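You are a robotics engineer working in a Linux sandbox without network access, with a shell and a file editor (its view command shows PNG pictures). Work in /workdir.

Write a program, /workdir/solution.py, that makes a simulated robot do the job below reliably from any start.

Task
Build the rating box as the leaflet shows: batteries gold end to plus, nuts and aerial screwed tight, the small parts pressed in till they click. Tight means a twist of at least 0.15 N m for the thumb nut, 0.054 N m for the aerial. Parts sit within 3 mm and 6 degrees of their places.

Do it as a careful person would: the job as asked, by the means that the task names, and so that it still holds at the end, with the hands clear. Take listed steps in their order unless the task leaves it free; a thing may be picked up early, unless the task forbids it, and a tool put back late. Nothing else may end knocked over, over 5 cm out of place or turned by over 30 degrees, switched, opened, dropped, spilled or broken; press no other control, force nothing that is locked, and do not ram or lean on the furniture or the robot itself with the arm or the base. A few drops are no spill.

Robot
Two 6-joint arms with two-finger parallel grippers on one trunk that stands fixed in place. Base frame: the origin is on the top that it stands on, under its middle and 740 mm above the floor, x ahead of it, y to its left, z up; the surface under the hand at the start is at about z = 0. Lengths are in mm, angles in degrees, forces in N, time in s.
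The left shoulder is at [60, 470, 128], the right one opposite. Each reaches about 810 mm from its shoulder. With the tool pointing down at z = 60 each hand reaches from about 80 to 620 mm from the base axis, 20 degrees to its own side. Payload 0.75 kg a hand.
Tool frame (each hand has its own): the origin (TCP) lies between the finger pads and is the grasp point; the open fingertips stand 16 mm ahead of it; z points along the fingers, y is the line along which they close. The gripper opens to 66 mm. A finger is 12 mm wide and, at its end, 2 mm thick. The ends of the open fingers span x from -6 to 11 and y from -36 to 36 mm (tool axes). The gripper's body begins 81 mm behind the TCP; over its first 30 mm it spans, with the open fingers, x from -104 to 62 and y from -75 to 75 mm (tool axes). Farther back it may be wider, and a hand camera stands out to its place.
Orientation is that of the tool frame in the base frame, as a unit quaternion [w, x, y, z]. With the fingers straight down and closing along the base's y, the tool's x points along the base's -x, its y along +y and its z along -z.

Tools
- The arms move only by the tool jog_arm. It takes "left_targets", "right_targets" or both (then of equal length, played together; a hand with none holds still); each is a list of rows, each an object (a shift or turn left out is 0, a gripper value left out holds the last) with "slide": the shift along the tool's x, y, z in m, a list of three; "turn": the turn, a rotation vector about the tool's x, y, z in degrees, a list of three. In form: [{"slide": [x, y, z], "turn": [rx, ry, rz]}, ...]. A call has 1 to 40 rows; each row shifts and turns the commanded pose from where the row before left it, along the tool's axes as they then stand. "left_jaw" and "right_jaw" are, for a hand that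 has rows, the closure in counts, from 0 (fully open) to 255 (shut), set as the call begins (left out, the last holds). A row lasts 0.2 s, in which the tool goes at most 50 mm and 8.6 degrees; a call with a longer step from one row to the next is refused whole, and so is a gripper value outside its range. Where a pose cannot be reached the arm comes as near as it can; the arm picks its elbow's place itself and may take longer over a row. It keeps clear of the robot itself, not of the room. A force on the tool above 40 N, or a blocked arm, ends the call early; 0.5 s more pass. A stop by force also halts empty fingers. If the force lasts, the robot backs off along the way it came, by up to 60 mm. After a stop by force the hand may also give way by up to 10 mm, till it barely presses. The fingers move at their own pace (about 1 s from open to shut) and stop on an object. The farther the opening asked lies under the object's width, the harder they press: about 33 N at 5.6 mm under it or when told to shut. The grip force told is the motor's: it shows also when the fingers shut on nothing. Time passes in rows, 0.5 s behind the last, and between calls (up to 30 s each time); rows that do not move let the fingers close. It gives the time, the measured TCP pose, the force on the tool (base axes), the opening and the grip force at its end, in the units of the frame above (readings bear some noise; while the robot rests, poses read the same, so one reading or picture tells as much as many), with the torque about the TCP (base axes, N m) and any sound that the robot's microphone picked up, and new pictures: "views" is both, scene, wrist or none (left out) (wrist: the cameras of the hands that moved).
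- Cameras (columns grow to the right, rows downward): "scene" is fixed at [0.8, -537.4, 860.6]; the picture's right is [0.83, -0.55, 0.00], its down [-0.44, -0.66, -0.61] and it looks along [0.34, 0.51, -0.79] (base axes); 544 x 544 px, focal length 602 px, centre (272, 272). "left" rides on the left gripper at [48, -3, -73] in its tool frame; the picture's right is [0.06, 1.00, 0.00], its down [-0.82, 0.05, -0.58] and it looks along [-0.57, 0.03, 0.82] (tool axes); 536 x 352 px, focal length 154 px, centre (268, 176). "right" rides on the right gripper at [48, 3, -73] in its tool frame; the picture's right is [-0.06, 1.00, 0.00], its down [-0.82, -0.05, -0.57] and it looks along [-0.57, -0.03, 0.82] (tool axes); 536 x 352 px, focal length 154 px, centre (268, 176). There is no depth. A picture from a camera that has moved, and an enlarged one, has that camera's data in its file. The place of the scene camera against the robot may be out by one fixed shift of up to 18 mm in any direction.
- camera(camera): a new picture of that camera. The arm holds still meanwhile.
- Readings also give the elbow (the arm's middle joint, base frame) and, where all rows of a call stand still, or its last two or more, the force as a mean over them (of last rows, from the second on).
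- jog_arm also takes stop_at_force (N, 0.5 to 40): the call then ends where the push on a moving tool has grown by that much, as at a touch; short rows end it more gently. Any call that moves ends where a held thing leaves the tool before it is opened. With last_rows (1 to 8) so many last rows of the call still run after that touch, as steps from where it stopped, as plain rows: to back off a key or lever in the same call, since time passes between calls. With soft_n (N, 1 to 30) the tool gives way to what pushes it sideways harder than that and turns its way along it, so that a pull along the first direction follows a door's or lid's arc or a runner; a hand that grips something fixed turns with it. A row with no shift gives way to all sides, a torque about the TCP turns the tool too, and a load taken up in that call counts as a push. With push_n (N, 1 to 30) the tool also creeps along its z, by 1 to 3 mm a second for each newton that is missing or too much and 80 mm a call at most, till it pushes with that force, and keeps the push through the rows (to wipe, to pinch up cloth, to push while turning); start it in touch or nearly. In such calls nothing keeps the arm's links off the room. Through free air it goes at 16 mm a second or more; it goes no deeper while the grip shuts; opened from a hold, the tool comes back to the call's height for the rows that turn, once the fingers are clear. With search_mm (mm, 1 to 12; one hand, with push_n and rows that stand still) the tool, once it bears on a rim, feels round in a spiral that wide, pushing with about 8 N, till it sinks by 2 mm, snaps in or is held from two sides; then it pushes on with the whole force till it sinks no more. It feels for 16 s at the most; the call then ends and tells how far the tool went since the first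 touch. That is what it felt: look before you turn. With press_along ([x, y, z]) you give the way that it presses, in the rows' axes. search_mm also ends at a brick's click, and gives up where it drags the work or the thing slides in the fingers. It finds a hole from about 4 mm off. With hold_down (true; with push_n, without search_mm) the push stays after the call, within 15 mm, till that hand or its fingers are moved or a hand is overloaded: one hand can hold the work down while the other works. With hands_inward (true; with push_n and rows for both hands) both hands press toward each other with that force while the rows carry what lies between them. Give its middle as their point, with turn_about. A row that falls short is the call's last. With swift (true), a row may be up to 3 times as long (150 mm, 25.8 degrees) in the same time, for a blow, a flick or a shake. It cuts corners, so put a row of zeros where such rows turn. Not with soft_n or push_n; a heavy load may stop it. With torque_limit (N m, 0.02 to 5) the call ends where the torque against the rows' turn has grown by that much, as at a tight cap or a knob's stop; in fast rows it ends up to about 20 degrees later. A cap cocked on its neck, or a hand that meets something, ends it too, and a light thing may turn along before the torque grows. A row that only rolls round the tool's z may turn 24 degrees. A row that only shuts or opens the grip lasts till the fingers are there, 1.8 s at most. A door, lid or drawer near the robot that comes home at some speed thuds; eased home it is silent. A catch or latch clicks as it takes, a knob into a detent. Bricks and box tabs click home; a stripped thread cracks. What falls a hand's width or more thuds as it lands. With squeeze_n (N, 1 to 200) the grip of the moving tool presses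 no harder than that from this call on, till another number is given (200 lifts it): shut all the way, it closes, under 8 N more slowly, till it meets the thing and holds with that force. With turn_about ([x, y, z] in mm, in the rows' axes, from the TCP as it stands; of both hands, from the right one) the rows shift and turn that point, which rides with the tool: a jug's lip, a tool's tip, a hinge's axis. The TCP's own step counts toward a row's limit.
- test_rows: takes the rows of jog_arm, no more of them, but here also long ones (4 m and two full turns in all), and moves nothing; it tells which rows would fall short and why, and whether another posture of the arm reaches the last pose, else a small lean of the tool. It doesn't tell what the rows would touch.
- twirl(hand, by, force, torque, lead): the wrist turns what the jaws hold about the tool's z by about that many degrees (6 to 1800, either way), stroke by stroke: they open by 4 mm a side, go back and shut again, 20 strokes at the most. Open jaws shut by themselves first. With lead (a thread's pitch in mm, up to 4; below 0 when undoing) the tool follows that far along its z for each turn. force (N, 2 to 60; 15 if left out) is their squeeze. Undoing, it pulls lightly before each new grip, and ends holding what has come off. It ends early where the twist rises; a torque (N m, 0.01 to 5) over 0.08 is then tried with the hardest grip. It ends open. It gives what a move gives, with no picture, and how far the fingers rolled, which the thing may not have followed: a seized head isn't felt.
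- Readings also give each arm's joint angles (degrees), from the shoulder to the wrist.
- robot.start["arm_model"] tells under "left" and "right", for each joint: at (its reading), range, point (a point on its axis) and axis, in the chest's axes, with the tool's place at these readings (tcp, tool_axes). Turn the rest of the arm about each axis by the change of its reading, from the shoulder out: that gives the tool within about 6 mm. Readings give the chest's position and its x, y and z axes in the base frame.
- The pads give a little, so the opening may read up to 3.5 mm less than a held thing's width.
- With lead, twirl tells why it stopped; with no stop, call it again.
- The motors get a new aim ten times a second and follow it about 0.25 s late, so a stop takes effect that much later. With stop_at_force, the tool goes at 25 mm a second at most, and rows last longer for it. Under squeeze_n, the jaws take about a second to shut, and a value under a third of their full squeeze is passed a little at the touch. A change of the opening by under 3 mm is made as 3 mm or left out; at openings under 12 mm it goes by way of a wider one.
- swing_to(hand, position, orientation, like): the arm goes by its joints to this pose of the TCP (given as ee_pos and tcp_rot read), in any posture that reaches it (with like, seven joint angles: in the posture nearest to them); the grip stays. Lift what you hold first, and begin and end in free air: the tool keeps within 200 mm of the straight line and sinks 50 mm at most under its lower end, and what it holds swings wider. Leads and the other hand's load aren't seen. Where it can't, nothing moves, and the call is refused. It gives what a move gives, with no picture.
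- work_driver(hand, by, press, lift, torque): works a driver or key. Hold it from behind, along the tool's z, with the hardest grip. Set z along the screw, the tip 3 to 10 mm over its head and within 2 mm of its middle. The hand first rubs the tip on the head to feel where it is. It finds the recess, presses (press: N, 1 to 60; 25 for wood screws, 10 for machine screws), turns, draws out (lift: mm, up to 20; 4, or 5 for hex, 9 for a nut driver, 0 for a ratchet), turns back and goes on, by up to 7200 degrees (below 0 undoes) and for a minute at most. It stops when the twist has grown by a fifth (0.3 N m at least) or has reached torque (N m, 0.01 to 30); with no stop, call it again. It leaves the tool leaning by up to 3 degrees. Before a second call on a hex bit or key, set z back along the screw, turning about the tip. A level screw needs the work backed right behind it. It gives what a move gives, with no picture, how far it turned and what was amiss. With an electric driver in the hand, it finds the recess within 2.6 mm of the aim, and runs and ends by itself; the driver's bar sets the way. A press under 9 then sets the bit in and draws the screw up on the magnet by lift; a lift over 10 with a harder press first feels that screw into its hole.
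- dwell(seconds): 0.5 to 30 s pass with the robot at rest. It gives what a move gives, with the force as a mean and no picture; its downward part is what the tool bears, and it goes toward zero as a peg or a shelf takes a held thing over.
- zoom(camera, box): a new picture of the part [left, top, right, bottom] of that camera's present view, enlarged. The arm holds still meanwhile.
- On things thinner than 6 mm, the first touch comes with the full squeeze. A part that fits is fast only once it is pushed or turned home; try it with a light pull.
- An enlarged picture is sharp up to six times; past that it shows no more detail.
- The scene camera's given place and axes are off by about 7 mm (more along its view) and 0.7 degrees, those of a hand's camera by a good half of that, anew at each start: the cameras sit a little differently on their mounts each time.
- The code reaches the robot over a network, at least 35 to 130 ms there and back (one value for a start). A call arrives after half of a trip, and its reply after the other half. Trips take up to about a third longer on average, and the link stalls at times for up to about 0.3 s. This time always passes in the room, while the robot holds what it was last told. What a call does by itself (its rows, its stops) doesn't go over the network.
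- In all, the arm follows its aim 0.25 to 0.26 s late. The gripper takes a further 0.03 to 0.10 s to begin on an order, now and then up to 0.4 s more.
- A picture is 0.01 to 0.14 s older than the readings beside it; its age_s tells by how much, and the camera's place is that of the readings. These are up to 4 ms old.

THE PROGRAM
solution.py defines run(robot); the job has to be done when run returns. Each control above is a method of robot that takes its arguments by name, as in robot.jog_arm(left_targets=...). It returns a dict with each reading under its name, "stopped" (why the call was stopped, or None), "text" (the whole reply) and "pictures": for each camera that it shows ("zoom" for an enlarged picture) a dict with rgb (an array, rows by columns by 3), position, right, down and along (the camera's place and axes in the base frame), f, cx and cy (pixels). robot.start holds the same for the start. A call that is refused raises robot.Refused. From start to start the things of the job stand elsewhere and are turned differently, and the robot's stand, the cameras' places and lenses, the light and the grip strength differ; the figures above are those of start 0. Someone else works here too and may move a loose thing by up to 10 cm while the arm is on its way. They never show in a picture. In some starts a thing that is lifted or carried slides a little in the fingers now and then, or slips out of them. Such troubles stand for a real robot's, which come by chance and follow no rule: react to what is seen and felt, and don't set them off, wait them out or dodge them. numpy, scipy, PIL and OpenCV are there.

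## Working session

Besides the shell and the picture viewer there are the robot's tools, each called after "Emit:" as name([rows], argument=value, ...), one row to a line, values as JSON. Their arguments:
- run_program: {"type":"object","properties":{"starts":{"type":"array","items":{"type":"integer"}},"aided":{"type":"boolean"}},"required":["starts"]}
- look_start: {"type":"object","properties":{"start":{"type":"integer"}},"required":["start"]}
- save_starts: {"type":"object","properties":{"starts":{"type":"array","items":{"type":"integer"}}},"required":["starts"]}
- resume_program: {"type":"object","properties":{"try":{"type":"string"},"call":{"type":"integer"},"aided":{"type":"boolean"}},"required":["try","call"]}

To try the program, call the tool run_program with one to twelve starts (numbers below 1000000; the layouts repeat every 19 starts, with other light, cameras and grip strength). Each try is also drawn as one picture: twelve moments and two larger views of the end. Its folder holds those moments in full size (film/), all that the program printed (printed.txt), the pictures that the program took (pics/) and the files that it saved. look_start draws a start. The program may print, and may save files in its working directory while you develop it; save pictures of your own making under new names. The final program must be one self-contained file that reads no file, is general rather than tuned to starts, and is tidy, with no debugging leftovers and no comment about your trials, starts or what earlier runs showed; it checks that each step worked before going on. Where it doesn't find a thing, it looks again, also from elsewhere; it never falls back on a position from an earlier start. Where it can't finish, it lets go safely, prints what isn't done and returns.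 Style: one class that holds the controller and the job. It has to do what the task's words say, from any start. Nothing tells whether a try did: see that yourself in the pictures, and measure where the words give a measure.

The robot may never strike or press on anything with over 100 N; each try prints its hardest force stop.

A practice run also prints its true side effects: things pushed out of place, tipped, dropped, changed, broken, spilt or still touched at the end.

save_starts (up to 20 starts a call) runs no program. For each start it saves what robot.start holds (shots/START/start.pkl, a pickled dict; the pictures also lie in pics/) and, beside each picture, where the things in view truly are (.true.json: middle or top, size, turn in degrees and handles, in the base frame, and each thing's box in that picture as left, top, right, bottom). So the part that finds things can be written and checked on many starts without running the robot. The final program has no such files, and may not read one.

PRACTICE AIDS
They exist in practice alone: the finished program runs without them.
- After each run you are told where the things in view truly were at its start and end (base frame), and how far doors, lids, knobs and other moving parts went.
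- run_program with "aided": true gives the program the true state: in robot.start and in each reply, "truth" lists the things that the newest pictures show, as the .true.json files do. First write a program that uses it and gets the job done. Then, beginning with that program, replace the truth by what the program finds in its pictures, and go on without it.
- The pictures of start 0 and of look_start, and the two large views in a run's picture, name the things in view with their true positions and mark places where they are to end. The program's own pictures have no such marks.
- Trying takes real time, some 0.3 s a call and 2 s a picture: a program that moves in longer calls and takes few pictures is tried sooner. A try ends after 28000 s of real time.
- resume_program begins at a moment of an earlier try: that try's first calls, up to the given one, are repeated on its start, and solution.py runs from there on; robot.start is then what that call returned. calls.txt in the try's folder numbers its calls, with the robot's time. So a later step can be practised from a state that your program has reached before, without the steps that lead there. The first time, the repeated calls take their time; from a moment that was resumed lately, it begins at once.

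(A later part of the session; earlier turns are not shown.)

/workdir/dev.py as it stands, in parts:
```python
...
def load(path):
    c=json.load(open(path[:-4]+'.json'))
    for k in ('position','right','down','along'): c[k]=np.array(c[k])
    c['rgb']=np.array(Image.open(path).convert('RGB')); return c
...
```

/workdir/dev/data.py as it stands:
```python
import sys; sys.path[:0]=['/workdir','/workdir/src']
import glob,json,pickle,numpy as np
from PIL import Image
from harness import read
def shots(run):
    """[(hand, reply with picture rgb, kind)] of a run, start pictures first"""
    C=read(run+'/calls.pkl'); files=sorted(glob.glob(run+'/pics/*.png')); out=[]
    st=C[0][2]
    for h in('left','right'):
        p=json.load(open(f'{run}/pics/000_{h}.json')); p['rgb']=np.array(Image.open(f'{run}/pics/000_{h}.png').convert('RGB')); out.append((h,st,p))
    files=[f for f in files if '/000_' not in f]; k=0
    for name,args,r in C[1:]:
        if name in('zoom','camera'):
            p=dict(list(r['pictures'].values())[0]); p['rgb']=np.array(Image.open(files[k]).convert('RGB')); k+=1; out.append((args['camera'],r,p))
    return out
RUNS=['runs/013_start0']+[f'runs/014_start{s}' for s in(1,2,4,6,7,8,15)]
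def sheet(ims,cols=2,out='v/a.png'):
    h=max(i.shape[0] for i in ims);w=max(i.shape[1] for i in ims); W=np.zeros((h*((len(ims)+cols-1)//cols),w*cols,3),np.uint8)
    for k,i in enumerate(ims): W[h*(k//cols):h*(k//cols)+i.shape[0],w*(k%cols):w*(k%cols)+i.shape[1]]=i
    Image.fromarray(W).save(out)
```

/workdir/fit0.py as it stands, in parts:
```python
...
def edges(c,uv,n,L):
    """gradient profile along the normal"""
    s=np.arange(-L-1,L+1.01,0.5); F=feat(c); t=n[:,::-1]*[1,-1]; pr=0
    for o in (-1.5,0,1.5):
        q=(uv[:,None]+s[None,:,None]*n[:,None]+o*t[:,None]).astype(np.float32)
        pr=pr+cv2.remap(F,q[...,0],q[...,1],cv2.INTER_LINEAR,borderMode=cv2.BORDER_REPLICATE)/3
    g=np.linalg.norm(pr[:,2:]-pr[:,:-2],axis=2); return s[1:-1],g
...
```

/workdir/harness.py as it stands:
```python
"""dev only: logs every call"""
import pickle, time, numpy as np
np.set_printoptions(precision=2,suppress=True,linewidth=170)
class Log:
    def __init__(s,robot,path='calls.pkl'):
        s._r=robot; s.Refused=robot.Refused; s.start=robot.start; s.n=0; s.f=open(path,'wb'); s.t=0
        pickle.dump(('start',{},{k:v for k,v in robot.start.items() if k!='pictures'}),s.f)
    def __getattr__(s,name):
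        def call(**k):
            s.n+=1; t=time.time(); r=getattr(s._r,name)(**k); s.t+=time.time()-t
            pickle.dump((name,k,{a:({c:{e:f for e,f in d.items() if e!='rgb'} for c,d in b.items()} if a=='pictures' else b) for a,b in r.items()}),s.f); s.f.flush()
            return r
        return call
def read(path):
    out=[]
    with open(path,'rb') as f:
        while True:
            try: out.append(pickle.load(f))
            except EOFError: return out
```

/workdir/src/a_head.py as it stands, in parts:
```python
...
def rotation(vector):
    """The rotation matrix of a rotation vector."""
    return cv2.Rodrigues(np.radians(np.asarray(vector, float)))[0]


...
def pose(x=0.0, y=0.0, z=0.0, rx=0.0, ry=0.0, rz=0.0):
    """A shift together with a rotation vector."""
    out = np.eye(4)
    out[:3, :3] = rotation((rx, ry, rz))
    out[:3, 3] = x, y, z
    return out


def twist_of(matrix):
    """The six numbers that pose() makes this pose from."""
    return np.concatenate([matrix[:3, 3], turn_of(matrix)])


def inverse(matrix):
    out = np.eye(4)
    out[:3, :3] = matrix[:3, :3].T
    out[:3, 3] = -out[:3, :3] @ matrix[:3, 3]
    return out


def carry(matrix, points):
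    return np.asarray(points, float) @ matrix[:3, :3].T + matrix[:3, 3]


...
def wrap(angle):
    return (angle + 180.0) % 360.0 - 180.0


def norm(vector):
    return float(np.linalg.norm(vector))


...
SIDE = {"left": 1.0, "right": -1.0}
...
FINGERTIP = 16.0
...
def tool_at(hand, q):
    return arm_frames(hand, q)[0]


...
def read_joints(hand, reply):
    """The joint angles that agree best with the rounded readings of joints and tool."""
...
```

View /workdir/v/a.png

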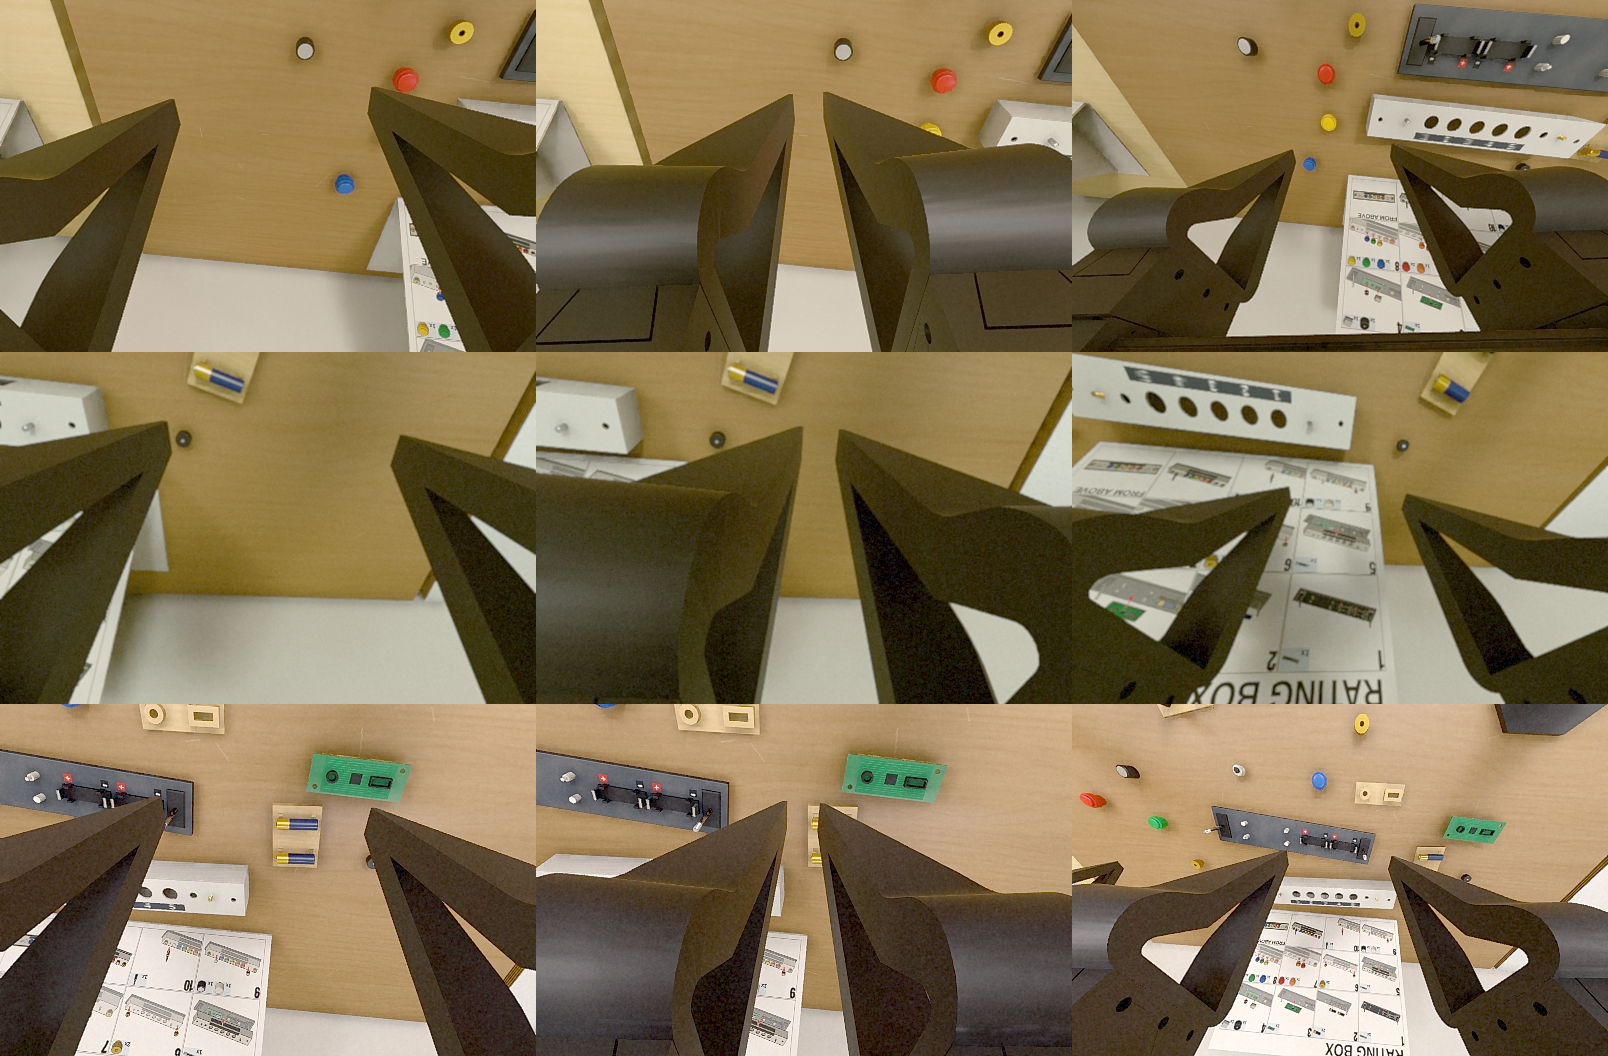

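```bash
cd /workdir; cat > dev/fing2.py <<'E'
from data import *
from a_head import *
import cv2
from scipy.optimize import least_squares
np.set_printoptions(precision=2,suppress=True,linewidth=170)
D=pickle.load(open('dev/fing.pkl','rb'))
NOM={h:np.mean([twist_of(M) for hh,M,_ in D if hh==h],0) for h in SIDE}; print(NOM)
def lines(g,op):
    ax,ay,az,kx,ky,iy,bx,bz,lx,ly=g; out=[]
    for s in(-1,1):
        p=lambda x,y,z:np.array([x,s*(op/2+y),z])
        for a,b,t0,t1,n,sg in((p(ax,ay,az),p(kx,ky,-30),.05,.7,14,1),(p(ax,iy,az),p(bx,iy,bz),.2,.8,5,-1),(p(bx,iy,bz),p(lx,ly,-45),.05,.75,16,-1)):
            t=np.linspace(t0,t1,n)[:,None]; out.append((a+t*(b-a),np.tile(b-a,(n,1)),np.full(n,sg*s)))
    return [np.concatenate(o) for o in zip(*out)]
def pix(p,M,P):
    X=carry(inverse(M),P); return X[...,:2]/X[...,2:]*p['f']+[p['cx']-.5,p['cy']-.5]
def mount(h,x): 
    M=pose(*NOM[h]); M[:3,3]+=x[:3]; M[:3,:3]=rotation(x[3:])@M[:3,:3]; return M
def normals(p,M,P,T,S):
    uv=pix(p,M,P); t=pix(p,M,P+1e-3*T)-uv; t/=np.linalg.norm(t,axis=-1,keepdims=True); return uv,np.stack([t[...,1],-t[...,0]],-1)*S[:,None]
def samp(im,q): return cv2.remap(im,q[...,0].astype(np.float32),q[...,1].astype(np.float32),cv2.INTER_LINEAR,borderMode=cv2.BORDER_REPLICATE)
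g=np.array([5.5,2,16,15,12,0,-5,16,-31,5.]); X=np.zeros((len(D),6))
for c,(h,M,ps) in enumerate(D):
    for p,op in ps: p['v']=cv2.GaussianBlur(p['rgb'].astype(np.float32).mean(2),(0,0),.7)
    grid=np.stack(np.meshgrid(*[np.arange(-12,12.1,1.5)]*3),-1).reshape(-1,1,3); sc=0
    for p,op in ps[:2]:
        P,T,S=lines(g,op); uv,n=normals(p,mount(h,X[c]),P-grid,T,S); v=np.log(p['v']+10)
        sc=sc+np.clip(samp(v,uv+4*n)-samp(v,uv-4*n),-.6,.6).mean(1)
    X[c,:3]=grid[sc.argmax(),0]; print(c,X[c,:3],round(sc.max(),2),end=' | ')
for L in(6,4,3,2,2):
    obs=[]
    for c,(h,M,ps) in enumerate(D):
        for p,op in ps:
            P,T,S=lines(g,op); uv,n=normals(p,mount(h,X[c]),P,T,S); s=np.arange(-L-.5,L+.6,.5)
            pr=samp(p['v'],uv[:,None]+s[None,:,None]*n[:,None]); d=pr[:,2:]-pr[:,:-2]; j=d[:,1:-1].argmax(1)+1; r=np.arange(len(j))
            a,b,cc=d[r,j-1],d[r,j],d[r,j+1]; off=s[1:-1][j]+np.clip(.25*(a-cc)/np.minimum(a-2*b+cc,-1e-6),-.5,.5)
            ok=(b>5)&(uv[:,1]<348)&(uv[:,0]>3)&(uv[:,0]<532); obs.append((c,p,op,uv+off[:,None]*n,n,ok))
    def res(z):
        gg=z[:10]; XX=z[10:].reshape(-1,6)
        return np.concatenate([((pix(p,mount(D[c][0],XX[c]),lines(gg,op)[0])-uv)*n).sum(1)*ok/.4 for c,p,op,uv,n,ok in obs]+[(XX/[4,4,4,.5,.5,.5]).ravel()*.3])
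    z=least_squares(res,np.r_[g,X.ravel()],loss='soft_l1',max_nfev=6); g=z.x[:10]; X=z.x[10:].reshape(-1,6)
    print('\n',L,g,np.median(np.abs(z.fun[z.fun!=0]))*.4)
print(X,X.mean(0),X.std(0))
ims=[]
for c in(5,8):
    for p,op in D[c][2]:
        im=(255*(p['rgb']/255)**.55).astype(np.uint8)
        for u,v in pix(p,mount(D[c][0],X[c]),lines(g,op)[0]): cv2.circle(im,(int(round(u)),int(round(v))),1,(255,0,255),-1)
        ims.append(im)
sheet(ims,3); pickle.dump((g,X,NOM),open('dev/fing2.pkl','wb'))
E
time python3 dev/fing2.py
```

```text
{'left': array([ 47.87,  -2.93, -73.15, -28.11, -26.47,  83.57]), 'right': array([ 47.78,   2.81, -73.6 , -26.94, -28.55,  90.2 ])}
0 [-7.5  1.5  4.5] 0.97 | 1 [-6.  0. -3.] 1.03 | 2 [-6.  0. -6.] 1.01 | 3 [-4.5  4.5 -6. ] 0.97 | 4 [-1.5  0.   1.5] 1.04 | 5 [-1.5 -1.5 -3. ] 1.06 | 6 [-7.5  1.5  0. ] 1.02 | 7 [-4.5  0.   6. ] 0.99 | 8 [-12.   -4.5   7.5] 0.9 | 9 [-6.  -1.5 10.5] 0.97 | 10 [-3.  0.  3.] 0.89 | 11 [-1.5 -1.5 -1.5] 0.97 | 12 [-7.5  1.5  6. ] 0.89 | 13 [-6.  -1.5  6. ] 1.04 | 14 [-3.  -4.5  0. ] 1.05 | 15 [-7.5 -1.5  4.5] 0.89 | 
 6 [  4.29   2.    16.04  15.93  12.87  -0.52  -5.27  16.45 -30.52   6.88] 0.5870341884333732

 4 [  3.28   2.49  18.08  14.39  18.66  -0.14  -6.16  18.08 -28.5    6.22] 0.24590707370797255

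 3 [  3.98   1.81  17.42  13.62  22.28  -0.08  -5.86  17.47 -28.6    6.31] 0.15550409491727066

 2 [  8.86   1.76  16.12  18.02  22.36  -0.08  -0.99  16.18 -23.28   6.17] 0.1499038638799467

 2 [  8.85   1.77  15.99  17.97  22.34  -0.08  -1.01  16.05 -23.23   6.15] 0.15244862656515165
[[-2.04  0.84  2.9  -0.46 -0.18  0.16]
 [-0.5  -0.03 -4.54  0.37 -0.06 -0.37]
 [-1.4   0.43 -5.71 -0.15 -0.02  0.17]
 [ 0.19  5.03 -7.41  0.14 -0.01  0.62]
 [ 4.5  -0.32 -2.5  -0.06  0.21 -0.24]
 [ 3.52 -1.75 -5.66 -0.19  0.31  0.12]
 [-2.22  2.1  -1.24  0.12 -0.2  -0.24]
 [ 1.57  0.02  3.33 -0.18  0.2   0.16]
 [-7.15 -3.96  5.78 -0.03  0.14  0.02]
 [-0.78 -0.63  7.22  0.42  0.39  0.39]
 [ 2.36 -0.2   0.62 -0.46  0.18  0.08]
 [ 4.25 -0.34 -3.81  0.37  0.15  0.1 ]
 [-2.65  1.89  5.59 -0.07 -0.15 -0.3 ]
 [ 0.31 -1.68  3.13 -0.08 -0.35  0.12]
 [ 2.67 -4.66 -0.32 -0.04 -0.55 -0.31]
 [-3.03 -1.3   4.34  0.49 -0.04  0.15]] [-0.03 -0.28  0.11  0.01  0.    0.04] [3.01 2.21 4.52 0.28 0.24 0.26]
real	0m13.849s
user	0m16.240s
sys	0m0.108s
```

View /workdir/v/a.png

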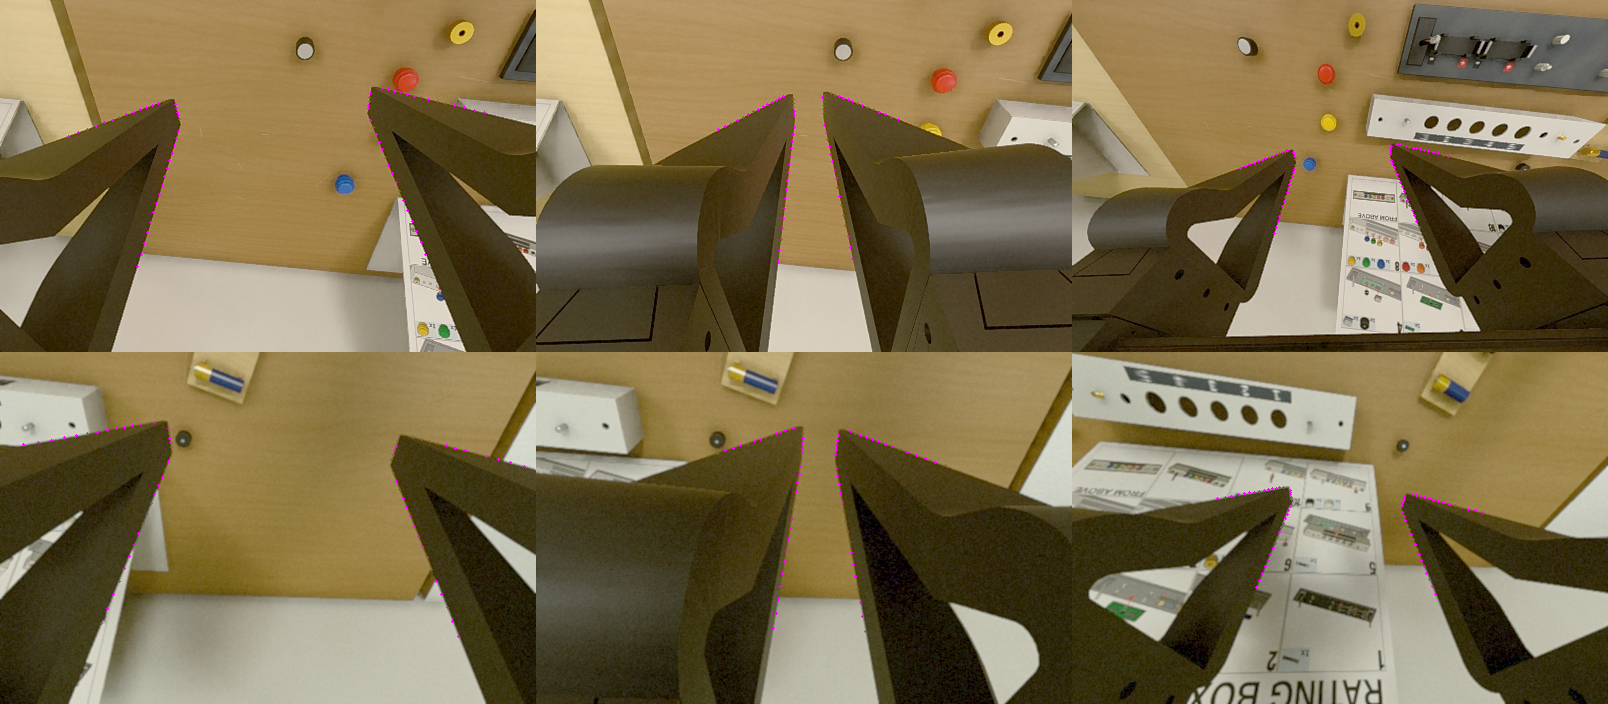

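```bash
cd /workdir
cat > src/b_shapes.py <<'E'


# ---------------------------------------------------------------- shapes


def block(colour, x, y, z, edges="tv"):
    """A box. Its edges to look for: t top rim, b bottom rim, v uprights, h rim of a hole."""
    low, high = np.array([x, y, z], float).T
    return SimpleNamespace(round=False, low=low, high=high, colour=colour, edges=edges)


def drum(colour, radius, z, edges="tbv", at=(0.0, 0.0)):
    """A cylinder along z."""
    solid = block(colour, (at[0] - radius, at[0] + radius), (at[1] - radius, at[1] + radius), z, edges)
    solid.round, solid.radius, solid.centre = True, radius, np.array(at, float)
    return solid


def about(middle, half):
    return middle - half, middle + half


def on(height):
    """The z range of a mark or a hole drawn on a face."""
    return height - 0.5, height + 0.02


def corners(low, high):
    return np.array([(x, y, z) for x in (low[0], high[0]) for y in (low[1], high[1]) for z in (low[2], high[2])])


def bounds(shape):
    return np.min([solid.low for solid in shape], 0), np.max([solid.high for solid in shape], 0)


def first_hit(shape, origins, rays):
    """How many ray lengths away each ray enters the shape (inf if never), and which solid."""
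    rays = np.where(np.abs(rays) < 1e-9, 1e-9, rays)
    origins = np.broadcast_to(origins, rays.shape)
    depths = np.empty((len(shape), len(rays)))
    for index, solid in enumerate(shape):
        one, two = (solid.low - origins) / rays, (solid.high - origins) / rays
        enter, leave = np.minimum(one, two).max(1), np.maximum(one, two).min(1)
        if solid.round:
            offset = origins[:, :2] - solid.centre
            square = (rays[:, :2] ** 2).sum(1)
            middle = -(offset * rays[:, :2]).sum(1) / square
            half = np.sqrt(np.maximum(middle ** 2 - ((offset ** 2).sum(1) - solid.radius ** 2) / square, 0))
            enter, leave = np.maximum(enter, middle - half), np.minimum(leave, middle + half)
        depths[index] = np.where((leave > enter) & (leave > 0), enter, np.inf)
    return depths.min(0), depths.argmin(0)


def hidden(shape, points, eye):
    """Which points the shape hides from the eye, all in the shape's frame."""
    rays = points - eye
    return first_hit(shape, eye, rays)[0] < 1 - 0.7 / np.linalg.norm(rays, axis=1)


def distance_to(shape, points):
    """The distance of each point from the shape, below zero inside it."""
    nearest = np.full(len(points), np.inf)
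    for solid in shape:
        gaps = np.maximum(solid.low - points, points - solid.high)
        if solid.round:
            gaps = np.column_stack([np.hypot(*(points[:, :2] - solid.centre).T) - solid.radius, gaps[:, 2]])
        nearest = np.minimum(nearest, np.linalg.norm(np.maximum(gaps, 0), axis=1) + np.minimum(gaps.max(1), 0))
    return nearest


def along_line(start, end, step):
    """Points along a line, each followed by the line's direction."""
    start, end = np.asarray(start, float), np.asarray(end, float)
    length = norm(end - start)
    count = int(np.clip(length / step, 1, 60))
    shares = (np.arange(count)[:, None] + 0.5) / count
    return np.hstack([start + shares * (end - start), np.tile((end - start) / length, (count, 1))])


def outline(shape, eye, step):
    """Points and directions along the edges that the eye can see, in the shape's frame."""
    lines = [np.empty((0, 6))]
    for solid in shape:
        rims = [z for flag, z in (("t", solid.high[2]), ("h", solid.high[2]), ("b", solid.low[2])) if flag in solid.edges]
        if solid.round:
            way = eye[:2] - solid.centre
            facing = math.atan2(way[1], way[0])
            arc = 1.7 if "h" in solid.edges else math.pi
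            count = int(np.clip(2 * arc * solid.radius / step, 6, 48))
            angles = facing + arc * (2 * (np.arange(count) + 0.5) / count - 1)
            cos, sin, zero = np.cos(angles), np.sin(angles), np.zeros(count)
            lines += [np.column_stack([solid.centre[0] + solid.radius * cos, solid.centre[1] + solid.radius * sin,
                                       zero + z, -sin, cos, zero]) for z in rims]
            graze = math.acos(min(1.0, solid.radius / norm(way)))
            feet = [solid.centre + solid.radius * np.array([math.cos(angle), math.sin(angle)])
                    for angle in (facing - graze, facing + graze)]
        else:
            feet = corners(solid.low, solid.high)[[0, 2, 6, 4], :2]
            lines += [along_line((*feet[i - 1], z), (*feet[i], z), step) for z in rims for i in range(4)]
        if "v" in solid.edges:
            lines += [along_line((*foot, solid.low[2]), (*foot, solid.high[2]), step) for foot in feet]
    lines = np.vstack(lines)
    return lines[~hidden(shape, lines[:, :3], eye)]


def finger_edges(opening):
    """The edges of both fingers that show against the table, in the tool's frame."""
    lines = []
    for side in (-1, 1):
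        for start, end, step in (((9.3, 2.8, 13.7), (15.2, 16.2, -16.2), 2.0), ((7.4, -0.1, 16.0), (0.5, -0.1, 16.0), 1.0),
                                 ((-2.1, 0.2, 13.0), (-17.7, 4.6, -29.7), 2.5)):
            ends = (np.array([start, end]) + (0, opening / 2, 0)) * (1, side, 1)
            lines.append(along_line(*ends, step))
    return np.vstack(lines)


def finger_slices(opening, side, heights):
    """The corners of a finger's cross sections at these z of the tool."""
    points = []
    for z in heights:
        back = FINGERTIP - z
        points += [(x, side * (opening / 2 + y), z) for x in (-1.0 - 0.365 * back, 8.9 + 0.2 * back)
                   for y in (0.1 * back, 1.8 + 0.447 * back)]
    return np.array(points)


def finger_root(opening, side):
    return corners((-30.0, opening / 2 + 6, -62.0), (28.0, opening / 2 + 60, -44.0)) * (1, side, 1)


def gripper_points(opening):
    """Points on the fingers, the gripper's body and the camera, in the tool's frame."""
    parts = []
    for side in (-1, 1):
        slices = finger_slices(opening, side, (16, 13, 10, 6, 2, -3, -9, -16, -24, -33, -44))
        parts += [slices, (slices[0::4] + slices[2::4]) / 2, (slices[1::4] + slices[3::4]) / 2,
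                  np.clip(finger_root(opening, side), -75, 75)]
    body = np.mgrid[-104:62.1:16.6, -75:75.1:18.75, -111:-80:30].reshape(3, -1).T
    wrist = np.mgrid[-45:46:45, -45:46:45, -240:-139:50].reshape(3, -1).T
    return np.vstack(parts + [body, wrist, [(55, 0, -68)]])


# ---------------------------------------------------------------- the things of the job

DECK = 9.3  # top of the chassis plate
ROOF = 43.7  # top of the hood, from its own foot
STUDS = (-152.0, 152.0)
CELLS = (-108.1, -44.1)
BUTTON_COLOURS = ("red", "orange", "yellow", "green", "blue")
BUTTON_HOLES = tuple(-74.0 + 35.0 * index for index in range(5))
ROW = 4.0  # y of the hood's row of holes
KNOB_SHAFT, LENS_HOLE, AERIAL_STUD = -113.3, 98.0, 122.0

SHAPES = {
    "chassis": [block("dark", (-172, 172), (-36, 36), (0, DECK))]
    + [block("dark", about(x, 12), (-24.7, 24.7), (DECK, 12.2), "") for x in STUDS]
    + [drum("metal", 3.0, (12, 64.2), "v", (x, 0)) for x in STUDS]
    + [drum("pale", 4.1, (DECK, 20), "tv", (x, y)) for x in (16, 104) for y in (-14, 14)]
    + [drum("pale", 2.0, (20, 26), "v", at) for at in ((16, -14), (104, 14))]
    + [block("metal", about(x + end, 1.6), (-6.3, 6.3), (DECK, 24.7), "t") for x in CELLS for end in (-27.4, 27.4)]
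    + [block("red", about(x + 20.8, 4.4), about(-16, 4.4), on(DECK), "t") for x in CELLS],
    "hood": [block("pale", (-167.2, 167.2), (-28.1, 28.1), (0, ROOF))]
    + [drum("dark", 10.1, on(ROOF), "h", (x, ROW)) for x in BUTTON_HOLES]
    + [drum("dark", 3.3, on(ROOF), "h", (x, 0)) for x in STUDS]
    + [drum("dark", 4.6, on(ROOF), "h", (LENS_HOLE, ROW)),
       drum("brass", 2.5, (ROOF, 53), "v", (AERIAL_STUD, ROW)),
       drum("metal", 2.85, (ROOF, 55), "tv", (KNOB_SHAFT, ROW)),
       block("dark", (-91.3, 83.3), (-24, -13.4), on(ROOF), "t")],
    "leaflet": [block("pale", (-260, 0), (-165, 165), (-3, 0), "t")],
    "board": [block("green", (-52, 52), (-21, 21), (0, 2), "t"),
              drum("any", 2.6, on(2), "h", (-44, -14)), drum("any", 2.6, on(2), "h", (44, 14)),
              block("dark", (-32, -8), (-5.3, 5.3), (2, 8), "t"),
              block("dark", about(2, 6), (-6, 6), (2, 3.5), "t"),
              drum("dark", 6.2, (2, 8), "tbv", (28, 0))],
    "battery": [drum("blue", 7, (-25, 10)), drum("brass", 7, (10, 25), "tv")],
    "radio": [block("dark", (-9.7, 9.7), (-3.1, 3.1), (0, 6), ""), block("blue", (-13, 13), (-11, 11), (6, 8), "tb"),
              block("metal", (-12.15, 12.15), (-10.1, 10.1), (8, 16), "tv")],
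    "buzzer": [drum("dark", 3.4, (0, 5.4), "v"), drum("dark", 8.8, (5.4, 15)), drum("pale", 1.7, on(15), "t")],
    "nut": [drum("brass", 7.1, (0, 7.3), "v"), drum("brass", 10.8, (7.3, 18)), drum("any", 2.8, on(18), "t")],
    "knob": [drum("dark", 10.3, (0, 17.6), "tv"), drum("pale", 8.2, (17.6, 18.3), "t")],
    "lens": [drum("dark", 4.3, (1, 5), "bv"), drum("pale", 8.1, (5, 19), "bv")],
    "aerial": [drum("dark", 7.3, (0, 20), "tv"), drum("dark", 3.5, (20, 75), "tv")],
    "mast": [drum("dark", 60, (0, 50)), drum("dark", 42, (50, 900))],
    "arm base": [drum("dark", 108, (0, 22)), drum("dark", 72, (22, 170))],
}
SHAPES.update({colour: [drum(colour, 9.5, (0, 11), "v"), drum(colour, 13.2, (11, 19.3)), drum(colour, 10.5, (19.3, 23.6), "t")]
               for colour in BUTTON_COLOURS})
E
cat > src/c_vision.py <<'E'


# ---------------------------------------------------------------- pictures

COLOURS = ("any", "dark", "pale", "metal", "red", "orange", "yellow", "brass", "green", "blue", "wood")


def ramp(values, none, full):
    return np.clip((values - none) / (full - none), 0, 1)


def colour_maps(rgb, free):
    """How well each pixel fits each colour, judged against the wood of the table."""
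    hue, saturation, value = cv2.split(cv2.cvtColor(rgb / 255, cv2.COLOR_RGB2HSV))
    woody = free & (np.abs(hue - 33) < 13) & (saturation > 0.4) & (value > 0.18)
    wood_hue, wood_value = 33.0, 0.55
    if woody.mean() > 0.03:
        wood_hue, wood_value = np.median(hue[woody]), np.median(value[woody])
    tint, light = wrap(hue - wood_hue), value / wood_value

    def band(low, high, soft):
        return ramp(tint, low - soft, low) * ramp(tint, high + soft, high)

    lit = ramp(light, 0.12, 0.25)
    grey = ramp(saturation, 0.45, 0.3)
    vivid = ramp(saturation, 0.62, 0.75) * lit
    maps = {
        "any": np.full_like(hue, 0.8),
        "dark": np.maximum(ramp(light, 0.5, 0.33), grey * ramp(light, 0.85, 0.6)),
        "pale": grey * ramp(light, 0.45, 0.7),
        "metal": np.maximum(grey * ramp(light, 0.3, 0.5), 0.4),
        "red": band(-45, -22, 6) * ramp(saturation, 0.4, 0.6) * lit,
        "orange": band(-16, -7, 4) * vivid * ramp(light, 0.5, 0.8),
        "yellow": band(8, 22, 4) * vivid * ramp(light, 0.7, 1.1),
        "brass": band(7, 22, 4) * vivid,
        "green": band(70, 140, 20) * ramp(saturation, 0.25, 0.45) * lit,
        "blue": ramp(np.abs(wrap(hue - 228)), 45, 25) * ramp(saturation, 0.3, 0.5),
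        "wood": band(-5, 9, 4) * ramp(saturation, 0.22, 0.35) * ramp(light, 0.3, 0.45),
    }
    return np.array([maps[name] for name in COLOURS], np.float32)


def project(picture, points):
    """Columns and rows of points in the base frame; far outside for those behind the camera."""
    local = carry(inverse(picture.camera), points)
    depth = np.where(local[..., 2:] > 5, local[..., 2:], 1e-3)
    return local[..., :2] / depth * picture.focus + picture.centre


def rays_through(picture, pixels):
    """Directions in the base frame, one mm of depth long."""
    return np.column_stack([(pixels - picture.centre) / picture.focus, np.ones(len(pixels))]) @ picture.camera[:3, :3].T


def pixel_at(image, pixels):
    """Row and column of the nearest pixels, and whether they lie in the picture."""
    height, width = image.shape[-2:]
    columns, rows = np.moveaxis(np.rint(np.clip(pixels, -9, 9999)).astype(int), -1, 0)
    inside = (columns > 1) & (columns < width - 2) & (rows > 1) & (rows < height - 2)
    return rows * inside, columns * inside, inside


def in_view(picture, points):
    rows, columns, inside = pixel_at(picture.free, project(picture, points))
    return inside & picture.free[rows, columns]


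def blot(mask, picture, points, margin):
    """Clears the mask where the hull of these points shows."""
    hull = cv2.convexHull(np.clip(project(picture, points), -3e4, 3e4).astype(np.int32))
    layer = cv2.fillConvexPoly(np.zeros(mask.shape, np.uint8), hull, 1)
    mask &= cv2.polylines(layer, [hull], True, 1, max(1, int(2 * margin))) == 0


def displaced(placed, change):
    """A pose shifted, and turned about its own origin, along the axes of its parent."""
    out = placed.copy()
    out[:3, 3] += change[:3]
    out[:3, :3] = rotation(change[3:]) @ placed[:3, :3]
    return out


def pattern_of(shape, hit, solid, points):
    """Sample points with the colours to expect there, from a grid of rays cast at a shape.

    A fringe of rays that missed is kept too, with the colour index -1.
    """
    fringe = cv2.dilate(hit.astype(np.uint8), np.ones((5, 5))).astype(bool) & ~hit
    colours = np.where(hit, np.array([COLOURS.index(part.colour) for part in shape])[solid], -1)
    keep = (hit | fringe) & (colours != 0)
    points, colours = points[keep], colours[keep]
    chosen = np.concatenate([np.flatnonzero(colours == colour)[::1 + (colours == colour).sum() // 110]
                             for colour in np.unique(colours)])
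    counts = np.bincount(colours + 1)[colours[chosen] + 1]
    weights = counts ** 0.35 / np.bincount(colours[chosen] + 1)[colours[chosen] + 1]
    return SimpleNamespace(points=points[chosen], colours=colours[chosen], weights=weights / weights.sum())


def pattern_from_above(shape, rest):
    """The pattern of a shape that lies in this pose, as seen from straight above."""
    box = carry(rest, corners(*bounds(shape)))
    step = max(np.sqrt(np.ptp(box[:, 0]) * np.ptp(box[:, 1])) / 60, 1.6)
    low, high = box.min(0) - 3 * step, box.max(0) + 3 * step
    xs, ys = np.mgrid[low[0]:high[0]:step, low[1]:high[1]:step]
    origins = np.column_stack([xs.ravel(), ys.ravel(), np.full(xs.size, 500.0)])
    depth, solid = first_hit(shape, carry(inverse(rest), origins), np.tile(-rest[2, :3], (xs.size, 1)))
    hit = np.isfinite(depth).reshape(xs.shape)
    heights = np.where(hit, 500 - depth.reshape(xs.shape), 0).astype(np.float32)
    heights = np.where(hit, heights, cv2.dilate(heights, np.ones((5, 5))))
    return pattern_of(shape, hit, solid.reshape(xs.shape), np.dstack([xs, ys, heights]))


def pattern_in(picture, shape, placed):
    """The pattern of a shape as this picture would show it, or None if it is out of view."""
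    box = project(picture, carry(placed, corners(*bounds(shape))))
    size = np.array(picture.free.shape[::-1])
    low, high = np.maximum(box.min(0), -0.1 * size), np.minimum(box.max(0), 1.1 * size)
    if (high - low < 3).any():
        return None
    step = max(math.sqrt(np.prod(high - low)) / (24 if len(shape) < 4 else 70), 1.0)
    columns, rows = np.mgrid[low[0] - 3 * step:high[0] + 3 * step:step, low[1] - 3 * step:high[1] + 3 * step:step]
    rays = rays_through(picture, np.column_stack([columns.ravel(), rows.ravel()]))
    eye = picture.camera[:3, 3]
    depth, solid = first_hit(shape, carry(inverse(placed), eye), rays @ placed[:3, :3])
    hit = np.isfinite(depth).reshape(rows.shape)
    if hit.sum() < 12:
        return None
    depth = np.where(hit, depth.reshape(rows.shape), 0).astype(np.float32)
    depth = np.where(hit, depth, cv2.dilate(depth, np.ones((5, 5))))
    return pattern_of(shape, hit, solid.reshape(rows.shape), eye + rays.reshape(*rows.shape, 3) * depth[..., None])


def likeness(picture, pattern, points, surround):
    """How well the picture shows the pattern at each of these sets of points, from 0 to 1."""
    rows, columns, inside = pixel_at(picture.free, project(picture, points))
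    fits = np.where(pattern.colours < 0, surround[rows, columns], picture.colours[pattern.colours, rows, columns])
    return np.where(inside & picture.free[rows, columns], fits, 0.5) @ pattern.weights


def best_change(picture, pattern, origin, spread, surround):
    """The likeliest displacement of a pattern within a covariance, by narrowing down random draws."""
    chance = np.random.default_rng(0)
    values, vectors = np.linalg.eigh(spread)
    scale = vectors * np.sqrt(np.maximum(values, 0))
    middle, width = np.zeros(6), 1.3 * np.eye(6)
    for count in (500, 200, 150, 100):
        draws = np.vstack([middle, middle + chance.standard_normal((count, 6)) @ width.T])
        changes = draws @ scale.T
        turns = Rotation.from_rotvec(changes[:, 3:], degrees=True).as_matrix()
        points = (pattern.points - origin) @ turns.transpose(0, 2, 1) + origin + changes[:, None, :3]
        scores = likeness(picture, pattern, points, surround)
        best = np.argsort(0.002 * (draws ** 2).sum(1) - scores)[:14]
        middle = draws[best[0]]
        width = np.linalg.cholesky(0.7 * np.cov(draws[best].T) + 0.06 * width @ width.T)
    return changes[best[0]], scores[best[0]]


def edge_offsets(picture, points, directions, reach):
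    """For points on edges: the image normals, and how far along them and how clear the edge is."""
    pixels = project(picture, points)
    tangents = project(picture, points + 0.01 * directions) - pixels
    tangents /= np.linalg.norm(tangents, axis=1, keepdims=True) + 1e-12
    normals = tangents[:, ::-1] * (1, -1)
    steps = np.arange(-math.ceil(reach) - 1, math.ceil(reach) + 1.1, 0.5)
    profile = 0
    for aside in (-1.3, 0.0, 1.3):
        at = (pixels[:, None] + steps[:, None] * normals[:, None] + aside * tangents[:, None]).astype(np.float32)
        profile = profile + cv2.remap(picture.rgb, at[..., 0], at[..., 1], cv2.INTER_LINEAR, None, cv2.BORDER_REPLICATE) / 3
    slope = np.linalg.norm(profile[:, 2:] - profile[:, :-2], axis=2)
    strength = (slope / np.sqrt(profile[:, 1:-1].mean(2) + 12))[:, 1:-1]
    peaks = (slope[:, 1:-1] >= slope[:, :-2]) & (slope[:, 1:-1] > slope[:, 2:])
    merit = peaks * np.sqrt(np.minimum(strength, 3)) * np.exp(-0.5 * (steps[2:-2] / (0.8 * reach)) ** 2)
    each, best = np.arange(len(points)), merit.argmax(1)
    before, top, after = (slope[each, best + shift] for shift in range(3))
    offsets = steps[best + 2] + np.clip(0.25 * (before - after) / np.minimum(before - 2 * top + after, -1e-6), -0.3, 0.3)
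    return normals, offsets, ramp(strength[each, best], 0.3, 0.9) * peaks[each, best]


def fit_edges(picture, edges_at, origin, spread, change, reach):
    """Refines a displacement on the picture's edges.

    edges_at(change) gives points and directions in the base frame. The result holds the
    displacement, what the edges tell about it in information form, and the share that fits.
    """
    for reach in (reach, 0.7 * reach + 0.6, 0.4 * reach + 1.2, 0.2 * reach + 1.5, 1.8, 1.8):
        points, directions = edges_at(change)
        if len(points) < 8:
            return None
        normals, offsets, clearness = edge_offsets(picture, points, directions, reach)
        local = carry(inverse(picture.camera), points)
        pull = np.column_stack([normals, -(normals * local[:, :2]).sum(1) / local[:, 2]])
        pull = (pull * picture.focus / local[:, 2:]) @ picture.camera[:3, :3].T
        effects = np.hstack([pull, np.radians(np.cross(points - origin - change[:3], pull))])
        wanted = offsets + effects @ change
        noise = max(0.55, reach / 3.5)
        for _ in range(3):
            weights = clearness / (noise ** 2 + (wanted - effects @ change) ** 2)
            certainty, evidence = effects.T @ (weights[:, None] * effects), effects.T @ (weights * wanted)
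            change = spread @ np.linalg.solve(np.eye(6) + certainty @ spread, evidence)
    share = np.mean(np.minimum(2 * clearness, 1) * (np.abs(wanted - effects @ change) < 1.1))
    return SimpleNamespace(change=change, certainty=certainty, evidence=evidence, share=share, points=points)
E
python3 - <<'E'
import sys; sys.path.insert(0,'/workdir/dev')
from data import *
from a_head import *
np.set_printoptions(precision=2,suppress=True,linewidth=170)
def camT(c):
    U,_,V=np.linalg.svd(np.array([c['right'],c['down'],c['along']]).T); M=np.eye(4); M[:3,:3]=U@V; M[:3,3]=c['position']; return M
for r in RUNS[:2]:
    C=read(r+'/calls.pkl'); last=C[0][2]
    for n,a,rep in C[1:]:
        if n=='jog_arm': last=rep
        elif a['camera']=='left':
            p=list(rep['pictures'].values())[0]; print(n,twist_of(inverse(tool_at('left',read_joints('left',last)))@camT(p)),p['age_s'],[k for k in rep if 'pos' in k])
E
```

```text
zoom [ 46.99  -2.57 -73.29 -28.13 -26.39  83.6 ] 0.047 []
zoom [ 47.05  -3.01 -73.07 -28.14 -26.4   83.63] 0.033 []
zoom [ 46.85  -2.73 -73.05 -28.15 -26.34  83.66] 0.037 []
zoom [ 47.04  -2.89 -72.87 -28.09 -26.49  83.71] 0.018 []
zoom [ 46.88  -2.67 -72.93 -28.09 -26.47  83.71] 0.045 []
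zoom [ 46.92  -2.83 -73.28 -28.15 -26.41  83.69] 0.027 []
camera [ 46.92  -2.83 -73.28 -28.14 -26.41  83.69] 0.04 []
zoom [ 47.3   -2.64 -73.38 -28.15 -26.38  83.72] 0.023 []
zoom [ 47.11  -2.72 -73.48 -28.13 -26.41  83.62] 0.025 []
zoom [ 48.27  -2.28 -73.22 -28.2  -26.33  83.59] 0.042 []
zoom [ 48.57  -2.42 -73.12 -28.18 -26.3   83.57] 0.03 []
zoom [ 48.4   -2.33 -72.93 -28.16 -26.32  83.52] 0.041 []
zoom [ 49.04  -2.49 -73.54 -28.27 -26.43  83.67] 0.023 []
zoom [ 48.5   -2.25 -73.74 -28.18 -26.36  83.59] 0.036 []
zoom [ 48.31  -2.44 -73.43 -28.09 -26.36  83.57] 0.028 []
camera [ 48.31  -2.44 -73.43 -28.08 -26.36  83.57] 0.049 []
zoom [ 48.43  -2.29 -72.95 -28.13 -26.38  83.53] 0.049 []
zoom [ 48.62  -2.43 -73.15 -28.13 -26.38  83.57] 0.031 []
```

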